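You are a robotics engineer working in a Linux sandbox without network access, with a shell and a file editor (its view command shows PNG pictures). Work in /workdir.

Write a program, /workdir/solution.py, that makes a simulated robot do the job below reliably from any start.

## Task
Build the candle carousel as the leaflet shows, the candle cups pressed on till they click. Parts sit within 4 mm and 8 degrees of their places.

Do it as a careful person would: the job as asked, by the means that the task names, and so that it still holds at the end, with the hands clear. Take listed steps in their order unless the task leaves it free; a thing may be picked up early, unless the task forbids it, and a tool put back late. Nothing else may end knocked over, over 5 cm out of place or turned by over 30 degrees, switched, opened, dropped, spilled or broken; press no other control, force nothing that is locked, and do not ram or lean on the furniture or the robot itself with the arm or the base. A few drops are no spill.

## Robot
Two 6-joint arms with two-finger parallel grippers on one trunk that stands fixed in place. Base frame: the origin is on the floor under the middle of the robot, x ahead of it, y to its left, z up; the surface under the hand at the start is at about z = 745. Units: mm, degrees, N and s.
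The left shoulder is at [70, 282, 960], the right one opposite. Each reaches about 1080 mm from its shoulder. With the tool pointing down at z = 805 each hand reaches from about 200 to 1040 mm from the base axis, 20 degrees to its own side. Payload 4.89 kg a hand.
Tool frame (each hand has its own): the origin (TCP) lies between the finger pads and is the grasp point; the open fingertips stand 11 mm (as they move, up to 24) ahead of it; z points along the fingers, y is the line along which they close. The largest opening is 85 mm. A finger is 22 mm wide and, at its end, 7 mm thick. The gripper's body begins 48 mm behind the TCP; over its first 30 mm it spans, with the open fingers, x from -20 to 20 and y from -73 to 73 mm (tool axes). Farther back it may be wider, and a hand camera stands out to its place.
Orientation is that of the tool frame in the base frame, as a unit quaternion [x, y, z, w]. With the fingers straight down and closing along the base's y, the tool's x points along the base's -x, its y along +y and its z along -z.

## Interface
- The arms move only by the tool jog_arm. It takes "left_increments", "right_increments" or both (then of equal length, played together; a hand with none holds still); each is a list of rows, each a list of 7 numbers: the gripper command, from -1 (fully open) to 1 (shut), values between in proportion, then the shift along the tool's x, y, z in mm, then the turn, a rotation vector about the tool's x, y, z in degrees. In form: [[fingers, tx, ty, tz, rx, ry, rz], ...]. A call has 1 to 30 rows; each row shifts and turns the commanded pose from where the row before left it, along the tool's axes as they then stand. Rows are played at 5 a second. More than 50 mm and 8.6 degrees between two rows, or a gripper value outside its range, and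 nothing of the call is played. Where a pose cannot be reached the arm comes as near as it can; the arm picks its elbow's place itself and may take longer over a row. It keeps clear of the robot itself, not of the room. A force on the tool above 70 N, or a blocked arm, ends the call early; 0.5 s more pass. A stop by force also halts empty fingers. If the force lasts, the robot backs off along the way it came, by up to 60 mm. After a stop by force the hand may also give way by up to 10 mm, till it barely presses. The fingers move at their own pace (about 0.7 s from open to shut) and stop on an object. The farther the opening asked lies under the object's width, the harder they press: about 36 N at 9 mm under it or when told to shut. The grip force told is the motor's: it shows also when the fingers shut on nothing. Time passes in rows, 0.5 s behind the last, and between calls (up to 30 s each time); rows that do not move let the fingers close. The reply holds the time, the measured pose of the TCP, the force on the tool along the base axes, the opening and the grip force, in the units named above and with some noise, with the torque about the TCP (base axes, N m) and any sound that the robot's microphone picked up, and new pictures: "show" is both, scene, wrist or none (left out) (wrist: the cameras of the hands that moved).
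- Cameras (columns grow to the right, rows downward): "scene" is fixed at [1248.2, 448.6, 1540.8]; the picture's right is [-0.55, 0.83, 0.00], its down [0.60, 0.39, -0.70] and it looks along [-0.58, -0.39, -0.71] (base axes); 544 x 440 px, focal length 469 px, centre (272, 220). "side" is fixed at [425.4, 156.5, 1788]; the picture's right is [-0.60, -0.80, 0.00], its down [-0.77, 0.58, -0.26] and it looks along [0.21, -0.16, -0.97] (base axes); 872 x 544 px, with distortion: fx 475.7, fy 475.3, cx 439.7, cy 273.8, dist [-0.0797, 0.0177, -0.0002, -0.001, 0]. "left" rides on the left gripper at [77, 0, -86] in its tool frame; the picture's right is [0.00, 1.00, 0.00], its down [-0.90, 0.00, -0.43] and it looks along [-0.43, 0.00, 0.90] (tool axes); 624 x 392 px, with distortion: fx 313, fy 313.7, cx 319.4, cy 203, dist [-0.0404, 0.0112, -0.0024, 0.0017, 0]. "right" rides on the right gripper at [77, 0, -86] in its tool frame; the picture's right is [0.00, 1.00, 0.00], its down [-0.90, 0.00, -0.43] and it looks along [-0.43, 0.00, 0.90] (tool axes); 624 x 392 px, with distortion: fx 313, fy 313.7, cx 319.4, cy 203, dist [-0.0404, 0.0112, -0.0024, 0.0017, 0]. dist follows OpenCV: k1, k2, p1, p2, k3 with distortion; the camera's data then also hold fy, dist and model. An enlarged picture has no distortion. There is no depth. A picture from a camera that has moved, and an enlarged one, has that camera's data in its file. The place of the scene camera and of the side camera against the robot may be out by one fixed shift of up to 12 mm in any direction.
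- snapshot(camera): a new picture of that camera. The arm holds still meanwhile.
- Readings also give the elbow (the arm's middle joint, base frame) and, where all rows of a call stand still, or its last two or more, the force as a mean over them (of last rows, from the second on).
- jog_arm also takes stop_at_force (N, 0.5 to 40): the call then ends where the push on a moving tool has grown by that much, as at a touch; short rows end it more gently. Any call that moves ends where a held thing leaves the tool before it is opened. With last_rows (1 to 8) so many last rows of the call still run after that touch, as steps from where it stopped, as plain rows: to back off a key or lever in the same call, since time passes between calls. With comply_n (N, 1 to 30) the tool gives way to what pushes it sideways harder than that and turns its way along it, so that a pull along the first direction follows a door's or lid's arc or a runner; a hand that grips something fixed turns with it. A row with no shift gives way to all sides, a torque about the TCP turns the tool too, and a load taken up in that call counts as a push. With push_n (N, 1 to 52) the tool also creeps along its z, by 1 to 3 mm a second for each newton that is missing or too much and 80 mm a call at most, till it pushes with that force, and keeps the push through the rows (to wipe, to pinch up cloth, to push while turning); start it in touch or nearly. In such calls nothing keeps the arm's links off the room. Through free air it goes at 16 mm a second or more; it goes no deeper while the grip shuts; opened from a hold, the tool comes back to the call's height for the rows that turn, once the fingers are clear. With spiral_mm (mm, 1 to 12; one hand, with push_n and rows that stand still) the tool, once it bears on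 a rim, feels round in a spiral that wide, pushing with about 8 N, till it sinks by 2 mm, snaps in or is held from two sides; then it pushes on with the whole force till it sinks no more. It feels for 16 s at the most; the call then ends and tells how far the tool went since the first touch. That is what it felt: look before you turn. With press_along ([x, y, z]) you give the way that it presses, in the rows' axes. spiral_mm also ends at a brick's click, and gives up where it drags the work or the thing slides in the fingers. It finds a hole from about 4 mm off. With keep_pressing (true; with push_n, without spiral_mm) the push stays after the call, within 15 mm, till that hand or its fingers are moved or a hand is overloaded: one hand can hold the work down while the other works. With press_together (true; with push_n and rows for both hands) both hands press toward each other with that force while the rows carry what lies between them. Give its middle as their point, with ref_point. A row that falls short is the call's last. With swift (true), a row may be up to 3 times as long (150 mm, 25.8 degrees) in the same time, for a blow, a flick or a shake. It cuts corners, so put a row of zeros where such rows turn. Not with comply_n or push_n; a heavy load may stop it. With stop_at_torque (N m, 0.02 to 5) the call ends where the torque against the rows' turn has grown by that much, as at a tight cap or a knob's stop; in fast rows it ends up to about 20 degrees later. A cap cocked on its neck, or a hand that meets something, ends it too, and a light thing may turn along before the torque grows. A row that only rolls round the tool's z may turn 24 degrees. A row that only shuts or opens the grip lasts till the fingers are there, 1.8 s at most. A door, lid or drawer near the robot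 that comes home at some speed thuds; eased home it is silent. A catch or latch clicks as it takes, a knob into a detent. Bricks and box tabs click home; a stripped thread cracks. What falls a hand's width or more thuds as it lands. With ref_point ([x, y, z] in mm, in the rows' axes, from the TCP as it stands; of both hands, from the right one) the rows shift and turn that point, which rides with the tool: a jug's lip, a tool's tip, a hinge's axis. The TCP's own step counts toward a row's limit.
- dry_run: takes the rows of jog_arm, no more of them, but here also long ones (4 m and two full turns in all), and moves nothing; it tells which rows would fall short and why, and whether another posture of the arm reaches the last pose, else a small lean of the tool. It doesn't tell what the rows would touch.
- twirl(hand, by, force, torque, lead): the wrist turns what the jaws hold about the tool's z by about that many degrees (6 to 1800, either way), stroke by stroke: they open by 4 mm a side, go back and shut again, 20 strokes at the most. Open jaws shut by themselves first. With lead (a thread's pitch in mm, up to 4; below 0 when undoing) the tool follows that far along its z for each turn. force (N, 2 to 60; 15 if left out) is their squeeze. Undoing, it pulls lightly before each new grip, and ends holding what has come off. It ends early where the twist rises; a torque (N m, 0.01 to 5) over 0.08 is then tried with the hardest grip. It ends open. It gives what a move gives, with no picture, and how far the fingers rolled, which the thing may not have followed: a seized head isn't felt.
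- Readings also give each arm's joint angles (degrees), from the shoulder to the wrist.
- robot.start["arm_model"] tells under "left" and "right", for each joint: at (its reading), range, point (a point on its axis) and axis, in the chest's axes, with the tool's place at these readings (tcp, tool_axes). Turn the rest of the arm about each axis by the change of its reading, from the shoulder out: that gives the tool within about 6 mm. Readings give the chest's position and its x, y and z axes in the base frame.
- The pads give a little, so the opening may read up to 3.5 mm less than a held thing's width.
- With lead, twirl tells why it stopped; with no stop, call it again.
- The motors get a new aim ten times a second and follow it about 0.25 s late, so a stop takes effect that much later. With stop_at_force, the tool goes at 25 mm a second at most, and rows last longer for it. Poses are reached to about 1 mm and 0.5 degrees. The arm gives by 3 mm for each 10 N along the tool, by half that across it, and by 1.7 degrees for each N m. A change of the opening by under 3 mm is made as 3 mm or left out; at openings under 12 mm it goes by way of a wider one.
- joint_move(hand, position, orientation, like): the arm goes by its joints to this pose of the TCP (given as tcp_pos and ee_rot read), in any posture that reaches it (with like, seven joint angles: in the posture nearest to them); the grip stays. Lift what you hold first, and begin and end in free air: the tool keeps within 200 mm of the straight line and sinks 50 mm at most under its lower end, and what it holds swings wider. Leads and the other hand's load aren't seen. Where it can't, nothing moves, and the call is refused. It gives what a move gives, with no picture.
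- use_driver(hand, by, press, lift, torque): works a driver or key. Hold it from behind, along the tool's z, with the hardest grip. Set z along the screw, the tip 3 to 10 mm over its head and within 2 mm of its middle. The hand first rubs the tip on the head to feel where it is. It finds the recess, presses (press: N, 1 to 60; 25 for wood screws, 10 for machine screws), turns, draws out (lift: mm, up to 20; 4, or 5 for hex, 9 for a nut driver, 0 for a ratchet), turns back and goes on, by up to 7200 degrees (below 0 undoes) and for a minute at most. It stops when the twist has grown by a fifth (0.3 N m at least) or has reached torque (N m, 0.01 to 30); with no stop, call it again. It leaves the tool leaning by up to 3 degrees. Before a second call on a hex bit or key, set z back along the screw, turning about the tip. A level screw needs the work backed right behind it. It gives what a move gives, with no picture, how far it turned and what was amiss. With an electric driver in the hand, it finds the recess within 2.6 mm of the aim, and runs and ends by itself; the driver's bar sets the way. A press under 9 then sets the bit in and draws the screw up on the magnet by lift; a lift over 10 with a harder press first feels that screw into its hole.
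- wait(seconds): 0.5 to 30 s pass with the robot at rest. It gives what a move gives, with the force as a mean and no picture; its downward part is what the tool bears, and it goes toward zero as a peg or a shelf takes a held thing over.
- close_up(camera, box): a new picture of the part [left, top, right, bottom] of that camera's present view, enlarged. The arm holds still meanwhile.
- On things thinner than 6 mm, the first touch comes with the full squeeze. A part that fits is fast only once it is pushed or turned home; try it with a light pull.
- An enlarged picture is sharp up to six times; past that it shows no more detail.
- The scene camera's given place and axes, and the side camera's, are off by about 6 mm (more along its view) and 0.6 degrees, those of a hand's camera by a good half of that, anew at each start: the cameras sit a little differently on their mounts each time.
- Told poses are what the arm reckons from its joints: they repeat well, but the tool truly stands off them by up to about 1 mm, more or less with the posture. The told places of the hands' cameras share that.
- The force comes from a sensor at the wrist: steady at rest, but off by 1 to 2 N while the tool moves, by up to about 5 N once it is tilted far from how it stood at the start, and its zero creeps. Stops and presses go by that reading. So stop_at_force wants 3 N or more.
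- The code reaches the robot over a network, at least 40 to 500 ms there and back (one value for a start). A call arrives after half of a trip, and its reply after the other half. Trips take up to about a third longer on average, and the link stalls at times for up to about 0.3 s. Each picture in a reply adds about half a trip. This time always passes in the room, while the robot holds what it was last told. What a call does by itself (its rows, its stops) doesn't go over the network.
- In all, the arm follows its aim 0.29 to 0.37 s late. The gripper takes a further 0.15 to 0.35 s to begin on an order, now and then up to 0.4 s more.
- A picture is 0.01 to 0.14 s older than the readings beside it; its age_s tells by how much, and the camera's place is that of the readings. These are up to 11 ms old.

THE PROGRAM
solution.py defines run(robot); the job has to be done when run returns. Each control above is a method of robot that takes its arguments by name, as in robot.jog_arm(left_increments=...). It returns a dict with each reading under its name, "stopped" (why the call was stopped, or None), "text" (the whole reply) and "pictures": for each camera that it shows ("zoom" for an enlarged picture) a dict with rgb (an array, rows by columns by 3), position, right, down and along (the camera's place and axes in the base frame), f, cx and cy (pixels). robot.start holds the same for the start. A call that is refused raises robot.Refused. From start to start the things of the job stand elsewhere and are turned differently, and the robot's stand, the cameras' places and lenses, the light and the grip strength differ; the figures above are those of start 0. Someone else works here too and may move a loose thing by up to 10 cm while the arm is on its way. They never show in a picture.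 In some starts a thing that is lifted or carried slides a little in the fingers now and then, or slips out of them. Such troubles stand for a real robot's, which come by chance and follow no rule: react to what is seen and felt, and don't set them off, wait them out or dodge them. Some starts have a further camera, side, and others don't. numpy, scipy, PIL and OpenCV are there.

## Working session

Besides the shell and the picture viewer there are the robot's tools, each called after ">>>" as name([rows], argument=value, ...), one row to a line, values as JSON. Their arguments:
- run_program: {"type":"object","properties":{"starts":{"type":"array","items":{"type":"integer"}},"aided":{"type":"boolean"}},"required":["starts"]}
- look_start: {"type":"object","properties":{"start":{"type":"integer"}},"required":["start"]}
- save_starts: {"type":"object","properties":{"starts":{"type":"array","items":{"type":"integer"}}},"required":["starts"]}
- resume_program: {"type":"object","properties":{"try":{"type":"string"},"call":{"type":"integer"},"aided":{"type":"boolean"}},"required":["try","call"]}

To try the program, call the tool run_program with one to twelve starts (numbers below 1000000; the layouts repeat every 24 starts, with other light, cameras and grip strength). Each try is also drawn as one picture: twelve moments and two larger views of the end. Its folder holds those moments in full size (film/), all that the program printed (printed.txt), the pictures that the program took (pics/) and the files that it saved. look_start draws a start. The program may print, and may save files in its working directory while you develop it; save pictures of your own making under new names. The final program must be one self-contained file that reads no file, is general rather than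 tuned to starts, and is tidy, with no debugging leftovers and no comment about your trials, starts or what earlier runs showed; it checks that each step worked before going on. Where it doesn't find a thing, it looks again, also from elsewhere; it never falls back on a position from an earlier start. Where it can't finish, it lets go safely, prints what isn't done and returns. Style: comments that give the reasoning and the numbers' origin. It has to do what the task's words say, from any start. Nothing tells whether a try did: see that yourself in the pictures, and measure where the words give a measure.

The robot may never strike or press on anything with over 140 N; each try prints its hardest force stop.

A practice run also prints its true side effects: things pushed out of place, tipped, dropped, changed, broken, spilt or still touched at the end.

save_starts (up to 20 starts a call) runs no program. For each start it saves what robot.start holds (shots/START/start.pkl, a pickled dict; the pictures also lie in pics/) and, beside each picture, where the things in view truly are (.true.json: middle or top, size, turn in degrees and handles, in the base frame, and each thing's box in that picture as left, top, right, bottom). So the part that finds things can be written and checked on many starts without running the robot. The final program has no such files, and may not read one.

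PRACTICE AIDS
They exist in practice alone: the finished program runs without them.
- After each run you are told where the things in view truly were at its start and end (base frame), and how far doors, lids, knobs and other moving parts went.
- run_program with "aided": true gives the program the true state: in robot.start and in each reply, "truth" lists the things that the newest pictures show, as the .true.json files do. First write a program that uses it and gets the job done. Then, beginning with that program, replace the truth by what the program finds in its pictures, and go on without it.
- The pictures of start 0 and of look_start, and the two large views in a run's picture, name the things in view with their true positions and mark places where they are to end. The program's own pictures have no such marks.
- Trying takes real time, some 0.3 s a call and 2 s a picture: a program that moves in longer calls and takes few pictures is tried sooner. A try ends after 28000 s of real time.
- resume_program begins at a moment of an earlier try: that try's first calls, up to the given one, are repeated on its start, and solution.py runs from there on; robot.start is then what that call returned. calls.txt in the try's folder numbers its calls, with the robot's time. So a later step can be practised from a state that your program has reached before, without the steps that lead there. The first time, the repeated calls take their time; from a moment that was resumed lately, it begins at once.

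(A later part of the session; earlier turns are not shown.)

```bash
cd /workdir; cat src/k_job.py
```

```text
# ---------------------------------------------------------------------------------------------
# Building.
# ---------------------------------------------------------------------------------------------

GIVE = 0.3  # mm that the arm gives along the tool for each newton

# The ways to put a part down for a new grasp: first those that leave it right side up, then those that leave
# it on its side, as half a turn takes two goes. A vane rolled by -50 to 35 degrees settles right side up;
# so do a cup and a finial that lean by much less than the 55 and 38 degrees at which they would tip over.
LAY_BY_RESTS = {"cup": [[np.eye(4), turn(Y, 25)], [RESTS["cup"][3]]], "spindle": [RESTS["spindle"][1:]],
                "finial": [[np.eye(4), turn(Y, 20)]],
                "vane": [[RESTS["vane"][0], *(turn(X, roll) for roll in (0, -48, 30))],
                         [turn(X, roll) for roll in (-90, 90, -108, 104)]]}


class Job(Bench):
    def lacking(self):
        """The kinds that are not yet all in the carousel, in the leaflet's order, with how many are not."""
        built = [p.kind for p in self.room.parts if p.parent]
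        return {kind: KIT[kind] - built.count(kind) for kind in SEATS if built.count(kind) < KIT[kind]}

    def seat_targets(self, kind):
        """The free seats, their poses and their costs. Far seats go first, as fewer grasps reach them."""
        seats = self.free_seats(kind)
        poses = [seat_pose(kind, *seat) for seat in seats]
        ranges = np.array([min(norm(t[:3, 3] - arm.kin.shoulder) for arm in self.ready) for t in poses])
        return seats, poses, (ranges.max() - ranges) / 60

    def lay_by_targets(self, part, *others):
        """Sets of poses to put a part down in, with costs and the drop allowed; last come those that don't right it."""
        for rests in LAY_BY_RESTS.get(part.kind, [[np.eye(4)]]) + [[pose(t[:3, :3])] for t in (part.pose, *others)]:
            poses, penalties = lay_bys(self.room, part, rests, self.random)
            if poses:
                yield poses, penalties, 12 if part.kind == "vane" or rests[0][2, 2] < 1 else 0

    def plan(self, part):
        """(arm, stance for taking, stance for putting): to a seat if some grasp serves for that, or else to a lay-by."""
        arm = self.arm_for(part.centre)
        handicaps = {other: 1.5 * (other is not arm) for other in self.ready}
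        if part.kind not in (*PEG_PERIOD, "vane"):
            part.pose = part.pose @ turn(Z, heading(part.pose[2, :3]))  # One of the spins then has the fingers close level.
        # A cup is pressed on hard, and under that load a leaning arm would give way sideways.
        options = [g for g in grasps(part.kind) if part.kind != "cup" or g.pitch < 20]
        plan = plan_move(self.room, part, options, handicaps, *self.seat_targets(part.kind)[1:])
        self.regrasp = not plan
        if self.regrasp:
            options = sum((rough_grasps(self.room, other, part, self.random) for other in self.ready), grasps(part.kind))
            plans = (plan_move(self.room, part, options, handicaps, *targets) for targets in self.lay_by_targets(part))
            plan = next(filter(None, plans), None)
        return plan

    def fetch(self, kind):
        """Takes up one more part of a kind, with a grasp that can seat it if there is one."""
        for _ in range(4):
            if kind in self.missing() and not self.loose(kind):
                self.search(kind)
        if kind not in self.lacking():  # It has turned up in its seat.
            return
        if not self.loose(kind):
            raise Impasse(f"a {kind} is nowhere to be found")
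        # First what lies on the carousel, and then what the arm that is out can take.
        part = min(self.loose(kind), key=lambda p: (p.tries, norm(p.centre - self.base.centre) > 100,
                                                    self.arm_for(p.centre) is not self.active, -p.centre[2]))
        part.tries += 1
        arm, was = self.arm_for(part.centre), part.centre
        local = move(inv(self.room.mat), was)
        views = self.views_of(arm, part.outline(22), 3, [part])
        self.review(views, local - 60, local + 60, part)
        near = [p for p in self.loose(kind) if p is part or norm(p.centre - was) < 30]
        if not near:
            raise Setback(f"a {kind} is no longer where it was", was)
        part = min(near, key=lambda p: norm(p.centre - was))
        plan = self.plan(part)
        if not plan:
            raise Setback(f"a {kind} lies where no grasp gets at it")
        self.pick(plan[0], part, plan[1])

    def pick(self, arm, part, stance):
        grasp, blockers = stance.grasp, self.room.blockers(part)
        part.pose = stance.tool @ grasp.hold
        self.enter(arm, stance.tool, stance.retreat, 35, grasp.opening)
        # A last look: the part may have been moved, and from here the arm's own errors cancel.
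        view = arm.look(part.outline(8))
        t = fit(part.shape, part.pose, [view], belief(0.6, 1), 2, blockers)
        if len(visible_edges(part.shape, t, view, blockers)[0]) > 30 and support(part.shape, t, [view], blockers) < 0.35:
            self.room.parts.remove(part)
            raise Setback(f"a {part.kind} is no longer where it was", part.centre)
        tool = t @ inv(grasp.hold)
        arm.creep(tool, 6, 4)
        short = (inv(arm.at) @ tool)[:3, 3]
        if norm(short) > 2.5:
            raise Setback("something is in the fingers' way", part.centre)
        arm.grip(0)
        if not grasp.narrowest < arm.opening < grasp.width + 2:
            grasp.cost += 0.5
            arm.grip(grasp.opening)
            raise Setback(f"the fingers have not shut squarely on a {part.kind}", part.centre)
        self.room.parts.remove(part)
        part.tries = 0
        hold = shift(short * [1, 0, 1]) @ grasp.hold  # The fingers have centred it.
        if grasp.rough:
            hold = squared(part.kind, hold, grasp.width, arm.opening)
        arm.held, arm.grasp, arm.narrowest = (part, hold), grasp, grasp.narrowest
        self.lift(arm, shift(stance.lift) @ tool)
        self.check_hold(arm)

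    def lift(self, arm, top):
        """Raises a part into free air. Near the table's edge it goes slantwise toward the mat, if there is room."""
        arm.way_out = top
        if self.room.from_edge(top[:3, 3]) < 75:
            clear = shift((MAT_THICKNESS + 5) * Z) @ arm.aim
            for slant in (1.5, 0.7):
                way, gap = self.room.shaft(arm, clear, unit(Z + slant * self.room.mat[:3, 0]), arm.opening,
                                           self.room.things(), arm.held, least=4)
                if gap > 0 and arm.creep(clear, 15):
                    arm.way_out = shift(way) @ clear
                    break
        arm.withdraw()

    def check_hold(self, arm, also=np.zeros((0, 3))):
        """Measures how the part lies in the fingers. Gives the picture, which shows the points in `also` too."""
        part, hold = arm.held
        view = arm.look(np.vstack([move(arm.at @ hold, 1.1 * part.shape.corners), also]))
        shape, tool = part.shape, view.tool
        view.blockers = [(fingers(round(arm.opening) - 2), tool)]  # Edges that graze a pad show poorly.
        pads = np.array([0, 0, fingertip(arm.opening) - 7])
        guess, pivot = tool @ hold, move(inv(hold), pads)
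        if part.kind in PEG_PERIOD:  # A disc rolls a little as the pads close on its boss.
            guess = max((guess @ turn(Z, a) for a in sorted(range(-20, 21, 2), key=abs)), key=lambda t: support(shape, t, [view]))
        # Between the pads a part can slide in their plane and turn about the line of closing, and little else.
        # One picture tells little along its line of sight, so the plainer story wins unless it fits clearly worse.
        plumb = tool @ turn(Y, -np.degrees(np.arctan2(tool[2, 0], -tool[2, 2])))
        firm, sagged = belief((0.7, 0.5, 0.7), 1, tool), belief((0.7, 0.5, 5), 1, plumb)
        swung = belief((3, 0.5, 5), (1.5, 15, 1.5), plumb)
        poses = [fit(shape, guess, [view], prior, reach, pivot=pivot) for prior, reach in ((firm, 2), (sagged, 5), (swung, 5))]
        scores = [support(shape, t, [view], slack=0.35) for t in poses]
        if max(scores) < 0.6:
            starts = [tool @ shift([x, 0, z]) @ turn_about(pads, Y, a) @ hold
                      for x, z, a in corners(range(-9, 10, 3), range(-6, 16, 3), range(-30, 31, 10))]
            start = max(starts, key=lambda t: support(shape, t, [view], slack=1.5))
            poses.append(fit(shape, guess, [view], swung, 3, pivot=pivot, start=start))
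            scores.append(support(shape, poses[-1], [view], slack=0.35))
        t = poses[int(np.argmax(np.maximum(scores, 0.42) + [0.13, 0.09, 0, 0][:len(scores)]))]
        arm.held = (part, inv(tool) @ t)
        view.blockers.append((shape, t))
        return view

    def stance_for(self, arm, *targets):
        """The best way to have the part in the hand at one of the targets, or None.

        The hold has been measured by now, so the gaps that were planned for its errors may be used up.
        """
        part, hold = arm.held
        grasp = Grasp(hold, arm.grasp.width, arm.grasp.opening)
        result = cheapest([Stances(self.room, arm, part, [grasp], *targets, least=0.2)])
        return result and result[1][0]

    def let_go(self, arm, stance):
        """Opens the fingers, once the arm no longer presses, and takes the hand away."""
        if arm.force[2] > 3:
            arm.go(shift(GIVE * (arm.force[2] - 1.5) * Z) @ arm.aim)
        (part, hold), arm.held = arm.held, None
        part.pose, part.tries = arm.at @ hold, 0
        self.room.parts.append(part)
        arm.grip(stance.grasp.opening)
        arm.way_out = shift(stance.retreat) @ arm.aim

    def put_down(self, arm):
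        """Puts the part in the hand down on a free spot of the mat."""
        part, hold = arm.held
        stance = next(filter(None, (self.stance_for(arm, *targets) for targets in self.lay_by_targets(part, DOWN @ hold))), None)
        if not stance:
            raise Impasse(f"there is no place to put a {part.kind} down")
        self.enter(arm, stance.tool, stance.lift, 25)
        if part.tries < 3:
            part.tries += 1
            self.check_hold(arm)
        tool = stance.tool @ stance.grasp.hold @ inv(arm.held[1])
        if not stance.allows(self.room, arm, tool):
            return
        if arm.creep(shift(5 * Z) @ tool, 5):
            arm.creep(shift(-1.5 * Z) @ tool, 4, 1.5)
        self.let_go(arm, stance)
        arm.withdraw()

    def insert(self, arm):
        """Seats the part in the hand."""
        part = arm.held[0]
        part.tries += 1
        seats, poses, penalties = self.seat_targets(part.kind)
        stance = part.tries <= 4 and self.stance_for(arm, poses, penalties)
        if not stance:
            arm.grasp.cost += 1  # so that another grasp gets its turn
            arm.regrasp, part.tries = True, 0
            return
        parent, seat = seats[stance.target]
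        depth = SEATS[part.kind][2]
        mouth = move(poses[stance.target], np.array(corners((-18, 18), (-18, 18), (depth - 12, depth + 4))))
        toward = heading(parent.centre - arm.kin.shoulder)
        turns = [stance.tool] + [leaning(toward, tilt, toward) for tilt in (0, 25)]
        views = self.views_of(arm, np.vstack([parent.outline(5), mouth]), 2, [parent], turns)
        if not self.follow(parent, views):
            raise Setback(f"the {parent.kind} is not as it was", parent.centre)
        stance = self.stance_for(arm, [seat_pose(part.kind, parent, seat)])
        if not stance:
            return
        home = inv(parent.pose) @ stance.tool @ stance.grasp.hold
        self.enter(arm, stance.tool, stance.lift, depth + 14)
        self.follow(parent, views + [self.check_hold(arm, mouth)])
        home = parent.pose @ home
        if not (stance.allows(self.room, arm, home @ inv(arm.held[1])) and self.push_home(arm, home, depth)):
            return
        if part.kind == "finial":
            self.set_plumb(arm)
        self.let_go(arm, stance)
        self.mount(part, parent, seat)
        arm.withdraw()
        if part.kind != "cup" and not self.verify(part):
            raise Setback(f"a {part.kind} has not stayed in its seat", part.centre)

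    def push_home(self, arm, home, depth):
        """Slides the part in the hand to its pose `home` from `depth` mm above. Tells whether it got there."""
        def tool_at(height):
            return home @ shift(height * Z) @ inv(arm.held[1])

        def height():
            return (inv(home) @ arm.at @ arm.held[1])[2, 3]

        # The chamfers take up about 2 mm. A repeated try aims a little to one side, another one each time.
        tries = arm.held[0].tries
        home = shift(ring(1.2 * (tries > 2), self.random.uniform(0, 360))) @ home
        if not arm.go(tool_at(depth + 10), stop_at_force=6) or not arm.creep(tool_at(depth + 2), 6, 3):
            return False
        if depth > 40 and arm.creep(tool_at(depth - 10), 6, 2):
            arm.creep(tool_at(10))  # Once threaded, a long way is gone faster.
        if arm.held[0].kind != "cup":
            for force in (5, 8, 12):
                arm.creep(tool_at(-5), force, 2)
                if height() < 1.5:
                    return True
            return False
        arm.creep(tool_at(-5), 5, 2)
        if height() > depth + 0.5:
            return False
        # A cup's catch holds it 3 to 5 mm high. Aiming below the seat loads the arm like a spring, up to about 60 N.
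        for under in (3, 6, 9, 12, 14):
            arm.go(tool_at(-under), 2)
            clicked = "snap" in arm.text or "click" in arm.text
            if clicked or arm.stopped or arm.force[2] > 55:
                break
        arm.go(tool_at(0), 3)
        if not clicked:
            self.check_hold(arm)
        return clicked or height() < 1.5

    def set_plumb(self, arm):
        """Draws the finial over the base's middle: the spindle has play in its bush, and the first vanes made it lean."""
        t = arm.aim @ arm.held[1]
        plumb = pose((swing(t[:3, 2], Z) @ t)[:3, :3], [*self.base.pose[:2, 3], t[2, 3]])
        arm.creep(plumb @ inv(arm.held[1]), 5, 1)

    def recover(self, setback):
        """Takes stock after a setback: first of the carousel, if that may have suffered, then of the loose parts."""
        if self.active:
            self.active.withdraw()
        if setback.near is not None:
            if self.room.from_axis(setback.near) < 170:
                self.inspect()
            self.scan(setback.near, 130)

    def build(self):
        """Each round does what comes next for the carousel as it is seen to be, so mishaps are made good."""
        self.get_bearings()
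        setback, idle, fewest = None, 0, sum(KIT.values())
        while idle < 24:  # rounds since the carousel last grew; a part takes two, or four with a new grasp
            try:
                idle, lacking, last, setback = idle + 1, self.lacking(), setback, None
                if sum(lacking.values()) < fewest:
                    idle, fewest = 0, sum(lacking.values())
                if last:
                    self.recover(last)
                elif self.active.held and (self.active.regrasp or self.active.held[0].kind != next(iter(lacking))):
                    self.put_down(self.active)
                elif self.active.held:
                    self.insert(self.active)
                elif lacking:
                    self.fetch(next(iter(lacking)))
                elif self.inspect():
                    return
            except Setback as trouble:
                setback = trouble
                print(f"Setback: {trouble}.")
        raise Impasse("the tries for the next part are used up")

    def finish(self):
        """Puts down what is still held and takes the hands clear."""
        arm = self.active
        for _ in range(4):
            try:
                while arm and arm.held:
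                    self.put_down(arm)
                if arm:
                    self.park(arm)
                return
            except (Setback, Impasse):
                if arm.held and arm.way_out is None:  # Failing a free spot, straight down onto whatever is there.
                    top, arm.held = arm.aim, None
                    arm.creep(shift((self.room.mat[2, 3] - top[2, 3]) * Z) @ top, 4)
                    arm.grip(arm.grasp.opening)
                    arm.way_out = top


def run(robot):
    job = None
    try:
        job = Job(robot)
        job.build()
        print("The carousel is built.")
    except (Impasse, Setback, robot.Refused) as reason:
        left = ", ".join(f"{n} x {kind}" for kind, n in (job.lacking() if job else KIT).items())
        print(f"Not done, as {reason}. Not in the carousel: {left}.")
    if job:
        job.finish()
```

```bash
cd /workdir; cat src/i_plan.py
```

```text
# ---------------------------------------------------------------------------------------------
# Choosing a grasp that serves both to take a part and to put it somewhere.
# ---------------------------------------------------------------------------------------------

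# The turns about its z axis that leave a part as it was; round parts are tried every 15 degrees.
SPINS = {kind: np.arange(0, 360, {**PEG_PERIOD, "vane": 360}.get(kind, 15)) for kind in KIT}
# The widest stretch of a round part that the pads can get at: its diameter, and from and to which height.
BANDS = {"cup": (21, 7.5, 21), "spindle": (5, 30, 137), "turntable": (18, 6, 23), "tree": (21.8, 12, 20),
         "candle": (13.8, 1, 46), "hub": (19.8, 6, 23.5), "finial": (18, 0.7, 11)}
# Where else a part may be taken, the best place first.
BITE_SPOTS = {kind: np.outer([(low + high) / 2], Z) for kind, (_, low, high) in BANDS.items()}
BITE_SPOTS["vane"] = np.array([(0, 0, 7.5), (22, 0, 8), (48, 0, 8)])
STEEPEST = 80.0  # the tool's greatest tilt from upright; beyond it the wrist comes down to the table


class Grasp:
    """hold: the part's pose in the tool's frame. Grasps of a family differ only in where the pads lie."""

    def __init__(self, hold, width, opening, cost=0.0, family=0, rough=False):
        self.hold, self.width, self.opening, self.cost, self.family = hold, width, opening, cost, family
        self.pitch, self.rough = angle_between(hold[:3, 2], -Z), rough
        # Shut farther than this, the fingers are empty. The pads give by 3.5 mm; in a rough grasp the part may twist too.
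        self.narrowest = min(width - 3.7, 5.0 if rough else np.inf)


def grip_sites(kind):
    """Rows (frame with y along the line of closing, width, the points that pads can bear on, pitches)."""
    if kind == "vane":  # The block's sides; its ends, with one fingertip just short of the blade; its top and bottom.
        return [(shift(7.5 * Z) @ turn(X, roll) @ turn(Z, yaw + side), width,
                 np.array(corners(np.arange(-x, x + 1), [0], np.arange(-z, z + 1))), range(-180, 180, 15))
                for roll, yaw, width, x, z in ((0, 0, 11.1, 7, 7), (0, 90, 15.1, 5, 7), (90, 0, 15, 7, 5)) for side in (0, 180)]
    width, low, high = BANDS[kind]
    line = np.array(corners([0], [0], np.arange(low, high + 0.1)))
    steepest = 45 if kind in PEG_PERIOD else 90
    return [(np.eye(4), width, line, range(-steepest, steepest + 1, 15))]


def pad_places(points, width, patch, rot):
    """A few ways to lay the pads on a patch at one pitch, as (shift in the tool's frame, cost).

    The cost falls as the pads cover more. Besides the best way, there are those that
    give up some of it to keep the fingertips back from whatever the part lies on.
    """
    tip, patch, points = fingertip(width), move(rot, patch), move(rot, points)
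    shifts = np.array(corners(np.arange(-10 - patch[:, 0].max(), 10 - patch[:, 0].min()), [0],
                              tip - np.arange(patch[:, 2].min() + 2, patch[:, 2].max() + 12)))
    shifts = shifts[::len(shifts) // 1500 + 1]
    x, _, z = (patch + shifts[:, None]).transpose(2, 0, 1)
    covered = np.clip(np.minimum.reduce([11 - np.abs(x), tip - 0.5 - z, z - tip + 38]) / 3, 0, 1)
    size = covered.sum(1) ** (0.5 if len(patch) > 120 else 1)
    costs = 24 / np.clip(size, 1, 22) + 0.04 * np.abs(np.sum(covered * x, 1) / (covered.sum(1) + 1e-6))
    # Nothing that stands out beyond the patch may lie under a pad, and nothing may reach the palm.
    proud = points[np.abs(np.abs(points[:, 1]) - width / 2 - 8.5) < 8]
    x, _, z = (proud + shifts[:, None]).transpose(2, 0, 1)
    costs[np.any((np.abs(x) < 12) & (z < tip + 1), 1) | (size < 4.5)] = np.inf
    x, _, z = (points[::5] + shifts[:, None]).transpose(2, 0, 1)
    costs[np.any((np.abs(x) < 26) & (z < -40), 1)] = np.inf
    ahead = [side for side in move(rot, [X, -X, Z, -Z]) if side[2] > 0.1]
    if len(patch) < 15 and abs(rot[2, 2]) < 0.6:  # To stand a short part up, the fingers have to clear its side and its foot.
        ahead += list(move(rot, [np.sign(rot[2, 0]) * X * share - Z for share in (0, 1)]))
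    chosen = {int(np.argmin(costs - weight * shifts @ side)) for side in ahead for weight in (0.01, 0.12, 0.25, 0.45, 0.65, 1)}
    return [(shifts[k], costs[k]) for k in sorted(chosen) if np.isfinite(costs[k])]


@functools.lru_cache(None)
def grasps(kind):
    """All grasps of a kind of part. At no pitch the fingers come straight down on it."""
    shape, found, family = SHAPES[kind], [], 0
    for frame, width, patch, pitches in grip_sites(kind):
        for pitch, spin in itertools.product(pitches, range(0, PEG_PERIOD.get(kind, 15), 15)):
            family += 1
            rot, own = turn(Y, 180 + pitch), turn(Z, spin) @ inv(frame)
            steep = 0.4 * min(abs(pitch) / 45, 1.5) ** 2
            for at, cost in pad_places(move(own, shape.points), width, patch, rot):
                hold = shift(at) @ rot @ own
                for opening in (round(width + 13), round(width + 7)):
                    if gripper(opening).distance(move(hold, shape.points)).min() > 1:
                        unseen = 0.6 * (move(hold, shape.middle)[0] > 18)  # A blade on the camera's side is out of view.
                        found.append(Grasp(hold, width, opening, cost + steep + unseen, family))
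    return found


def crowding(gaps, least=TIGHTEST):
    """The cost of working with so little room."""
    return np.where(gaps < least, np.inf, np.maximum(5.5 - gaps, 0) ** 2 / 10)


def bites(points, places):
    """For each place (x, z) of the fingertips: the least and the greatest y of the points between the pads,
    and how far the hold is from square, as the tangent of the friction angle that it needs.

    That angle is the slant of the line between the two contacts, or of a face that the rim of a pad comes down on.
    """
    x, y, z = points.T
    depth = np.minimum(11 - np.abs(x - places[:, :1]), places[:, 1:] - z)
    sides, contacts, slopes = [], [], []
    for sign in (-1, 1):
        inner, actual, outer = (np.where(depth > margin, sign * y, -99).max(1) for margin in (2, 0, -1.5))
        near = (depth > 0) & (sign * y > actual[:, None] - 0.7)
        contacts.append([[np.where(near, way * v, -99).max(1) for way in (1, -1)] for v in (x, z)])
        sides.append(sign * actual)
        slopes.append((outer - inner) / 3.5)
    apart = np.maximum(-(np.array(contacts[0]) + np.array(contacts[1])[:, ::-1]).min(1), 0)
    width = sides[1] - sides[0]
    return *sides, np.where(width > 1, np.maximum(norm(apart.T) / np.maximum(width, 1), np.max(slopes, 0)), np.inf)


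def rough_grasps(room, arm, part, random):
    """Grasps that take a part as it lies, by whatever corners the hand can get at. They serve only to move it."""
    toward, spots = heading(part.centre - arm.kin.shoulder), BITE_SPOTS[part.kind]
    points = move(part.pose, part.shape.points[::len(part.shape.points) // 1200 + 1])
    places = np.array(corners(np.arange(-8, 9, 4), np.arange(-2, 9, 2)))
    rows, tools = [], []
    for family, ((aside, tilt), yaw, spot) in enumerate(itertools.product(
            [(0, 0), *corners(range(0, 360, 45), (13, 27)), (0, 42)], range(0, 180, 15), spots)):
        frame = shift(move(part.pose, spot)) @ leaning(toward + aside, tilt, yaw + random.uniform(0, 15))
        local = move(inv(frame), points)
        low, high, slant = bites(local[np.abs(local[:, 0]) < 21], places)
        for k in np.flatnonzero((slant < 0.62) & (high - low < 36)):
            tip = frame @ shift([places[k, 0], (low[k] + high[k]) / 2, places[k, 1] - fingertip(high[k] - low[k])])
            cost = 4 + 4 * slant[k] + 0.05 * abs(places[k, 0]) + 0.15 * (8 - places[k, 1]) + norm(spot - spots[0]) / 15
            for side, slack in itertools.product((0, 180), (12, 6)):
                tools.append(tip @ turn(Z, side))
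                rows.append((high[k] - low[k], 2 * np.ceil((high[k] - low[k] + slack) / 2), cost, 2 * family + side // 180))
    widths, openings, costs, families = np.reshape(rows, (-1, 4)).T
    tools, gaps = np.reshape(tools, (-1, 4, 4)), (openings - widths) / 2
    near = np.vstack([move(thing.pose, thing.shape.points) for thing in room.things(part)])
    near = near[norm(near - part.centre) < 70][::3]
    good = room.elbow_room(arm, tools) > MARGIN
    for opening in np.unique(openings):
        for some in np.array_split(np.flatnonzero(good & (openings == opening)), 10):
            hand = fingers(int(opening))
            gaps[some] = np.min([gaps[some], room.ground.nearest(move_each(tools[some], hand.points[::3]), 6) + GROUND_GRACE,
                                 hand.nearest(move_each(inv(tools[some]), np.vstack([near, points[::6]])), 6)], 0)
    totals = np.where(good, costs + crowding(gaps), np.inf)
    order = np.argsort(totals)[:np.isfinite(totals).sum()]
    best = order[np.sort(np.unique(families[order], return_index=True)[1])][:200]
    return [Grasp(inv(tools[k]) @ part.pose, widths[k], int(openings[k]), costs[k], -1 - families[k], True) for k in best]


def squared(kind, hold, planned, width):
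    """What has become of a rough hold: the pads' distance tells whether the part has twisted till it lies flat on them."""
    closing, centre = hold[1, :3], move(hold, BITE_SPOTS[kind][0])
    frame, flat, *_ = min(grip_sites(kind), key=lambda site: angle_between(site[0][:3, 1], closing) + 20 * abs(site[1] - width))
    if abs(width - planned) < abs(width - flat):
        return hold
    face = frame[:3, 1] if kind == "vane" else closing * [1, 1, 0]
    return shift(centre * [1, 0, 1]) @ swing(hold[:3, :3] @ face, Y) @ shift(-centre) @ hold


class Stance:
    """A tool pose with a part at a target, and the straight moves from there into free air, loaded and open."""

    def __init__(self, grasp, target, tool, lift, retreat):
        self.grasp, self.target, self.tool, self.lift, self.retreat = grasp, target, tool, lift, retreat

    def allows(self, room, arm, tool):
        """Whether a corrected pose is near enough to do without new planning. It isn't once the part has slid.

        Each degree moves the forearm by 5 mm, so its room is checked again.
        """
        change = offset(tool, self.tool)
        return norm(change[:3]) < 5 and np.degrees(norm(change[3:])) < 5 and room.elbow_room(arm, tool[None])[0] > 6


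class Stances:
    """For each grasp, the tool poses that have a part at any of some targets, and their costs.

    Costs start from what is quick to tell and only rise, so the slow tests are run on the cheapest alone.
    """

    def __init__(self, room, arm, part, options, targets, penalties=0.0, drop=0.0, least=TIGHTEST):
        """drop: from how high over the mat the part may be let go, where a finger would be under it."""
        self.room, self.arm, self.part, self.options, self.least = room, arm, part, options, least
        self.spins = len(SPINS[part.kind])
        poses = np.array([t @ turn(Z, a) for t in targets for a in SPINS[part.kind]])
        self.tools = poses @ inv([g.hold for g in options])[:, None]
        good = angle_between(self.tools[..., :3, 2], -Z) < STEEPEST
        self.gaps, raised = np.full(good.shape, -99.0), np.zeros(good.shape)
        for tools, fine, gaps, up, g in zip(self.tools, good, self.gaps, raised, options):
            outline = move_each(tools[fine], gripper(g.opening).corners)
            up[fine] = np.clip(room.mat[2, 3] + 2 - outline[..., 2].min(1, initial=np.inf), 0, drop)
            tools[:, 2, 3] += up
            outline = outline + up[fine, None, None] * Z
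            # Nor may the hand hang below the table's edge, where its camera would see nothing.
            over_table = outline[..., 2].min(1, initial=np.inf) - room.mat[2, 3] + MAT_THICKNESS
            gaps[fine] = np.minimum(room.ground.nearest(outline, 6), over_table) + GROUND_GRACE
        good &= self.gaps >= least
        good[good] = room.elbow_room(arm, self.tools[good]) > MARGIN
        self.gaps = np.minimum(self.gaps, [[(g.opening - g.width) / 2] for g in options])
        # An upright tool, a bent elbow and a wrist near its middle leave the most room for corrections.
        q = arm.kin.solve(self.tools[good])[0]
        self.costs = np.full(good.shape, np.inf)
        self.costs[good] = (0.3 * (angle_between(self.tools[good][:, :3, 2], -Z) / 45) ** 2 + np.maximum(35 - q[:, 2], 0) / 20
                            + 0.3 * np.abs(q[:, 5]) / 180 + np.maximum(np.abs(q[:, 5]) - 160, 0) / 10
                            + np.maximum(np.abs(q[:, 4] - 90) - 50, 0) / 20)
        self.costs += np.repeat(np.broadcast_to(penalties, len(targets)), self.spins) + raised / 4
        self.totals = self.costs + crowding(self.gaps, least)
        self.tested, self.found = np.zeros(good.shape, bool), {}

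    def settle(self, g):
        """The cheapest stance with one grasp if it has passed all tests; else runs the next test and gives None."""
        room, arm, part, grasp = self.room, self.arm, self.part, self.options[g]
        k = int(self.totals[g].argmin())
        if (g, k) in self.found:
            return self.found[g, k]
        others = room.things(part)
        if not self.tested[g, k]:
            some = [i for i in np.argsort(self.totals[g]) if np.isfinite(self.totals[g, i]) and not self.tested[g, i]][:10]
            self.tested[g, some] = True
            gap = room.gaps(arm, self.tools[g, some], grasp.opening, things=others)
        else:
            some, tool = k, self.tools[g, k]
            there = Thing(part.kind, part.shape, tool @ grasp.hold)
            touching = [thing for thing in others if there.touches(thing)]
            lift, gap = room.shaft(arm, tool, Z, grasp.width, others, (part, grasp.hold), touching, self.least)
            retreat, open_gap = None, -99.0
            # Open fingers leave in the plane of their pads: as steeply as that allows, or else backward.
            for way, things in ((unit(Z - tool[2, 1] * tool[:3, 1]), others + [there]), (-tool[:3, 2], others)):
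                if gap >= self.least > open_gap:
                    retreat, open_gap = room.shaft(arm, tool, way, grasp.opening, things, least=self.least)
            gap = min(gap, open_gap)
            self.found[g, k] = Stance(grasp, k // self.spins, tool, lift, retreat)
        self.gaps[g, some] = np.minimum(self.gaps[g, some], gap)
        self.totals[g] = self.costs[g] + crowding(self.gaps[g], self.least)
        return None


def cheapest(ends, limit=np.inf):
    """The cost and the stances of the best grasp for all these ends of a move, or None if it is over the limit."""
    options = ends[0].options
    own, families = np.array([g.cost for g in options]), np.array([g.family for g in options])
    weary = np.zeros(len(options))
    for _ in range(700):
        totals = own + sum(end.totals.min(1) for end in ends)
        g = int(np.argmin(np.where(totals < limit, totals + weary, np.inf)))
        if not totals[g] < limit:
            break
        stances = list(itertools.takewhile(bool, (end.settle(g) for end in ends)))
        if len(stances) == len(ends):
            return totals[g], stances
        # A grasp that holds up is tested to the end. Like grasps fail alike, so other families get a turn first.
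        weary[families == families[g]] += 0.03
        weary[g] = max(weary[g] - 0.15, -0.5)
    return None


def plan_move(room, part, options, handicaps, *targets):
    """(arm, stance for taking, stance for putting) to get a part to one of the targets, or None."""
    best, limit = None, np.inf
    for arm, handicap in sorted(handicaps.items(), key=lambda item: item[1]):
        hopeful = np.isfinite(Stances(room, arm, part, options, [part.pose]).totals).any(1)
        some = list(itertools.compress(options, hopeful))
        result = some and cheapest([Stances(room, arm, part, some, [part.pose]), Stances(room, arm, part, some, *targets)],
                                   limit - handicap)
        if result:
            best, limit = (arm, *result[1]), result[0] + handicap
    return best


def lay_bys(room, part, rests, random):
    """Poses in which to put a part down on free spots of the mat for a new grasp, and their costs.

    The costs have some noise, so that a second go at a part doesn't repeat the first.
    """
    grid = move(room.mat, corners(np.arange(-120, 81, 20), np.arange(-380, 381, 20), [0]))
    taken = np.vstack([move(thing.pose, thing.shape.points[::7]) for thing in room.things(part)])
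    free = np.array([norm(taken[:, :2] - spot[:2]).min() for spot in grid])
    away = room.from_axis(grid)
    costs = np.maximum(60 - free, 0) / 15 + np.abs(away - 220) / 200 + norm(grid - part.centre) / 250 + np.maximum(150 - room.from_edge(grid), 0) / 40
    costs[(free < norm(move(rests[0], part.shape.corners - part.shape.middle)[:, :2]).max() + 8) | (away < 150)] = np.inf
    spots, poses, penalties = [], [], []
    while np.isfinite(costs).any() and len(spots) < 8:
        spots.append((grid[costs.argmin()], costs.min()))
        costs[norm(grid - spots[-1][0]) < 70] = np.inf
    for (spot, cost), (rank, rest) in itertools.product(spots, enumerate(rests)):
        lying = shift(-move(rest, part.shape.middle) * [1, 1, 0] - move(rest, part.shape.corners)[:, 2].min() * Z) @ rest
        for yaw in np.arange(0, 360, 30) if part.kind in (*PEG_PERIOD, "vane") or rest[2, 2] < 1 else [0]:
            t = shift(spot) @ turn(Z, yaw) @ lying
            # The next grasp comes from the part's top, which had best lean toward the robot. A vane's leans to its left.
            top = np.cross(Z, t[:3, 0]) if part.kind == "vane" else t[:3, 2]
            poses.append(t)
            penalties.append(cost + 0.7 * rank + 1 + np.dot(top[:2], unit(spot[:2])) + random.uniform(0, 0.5))
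    return poses, penalties
```

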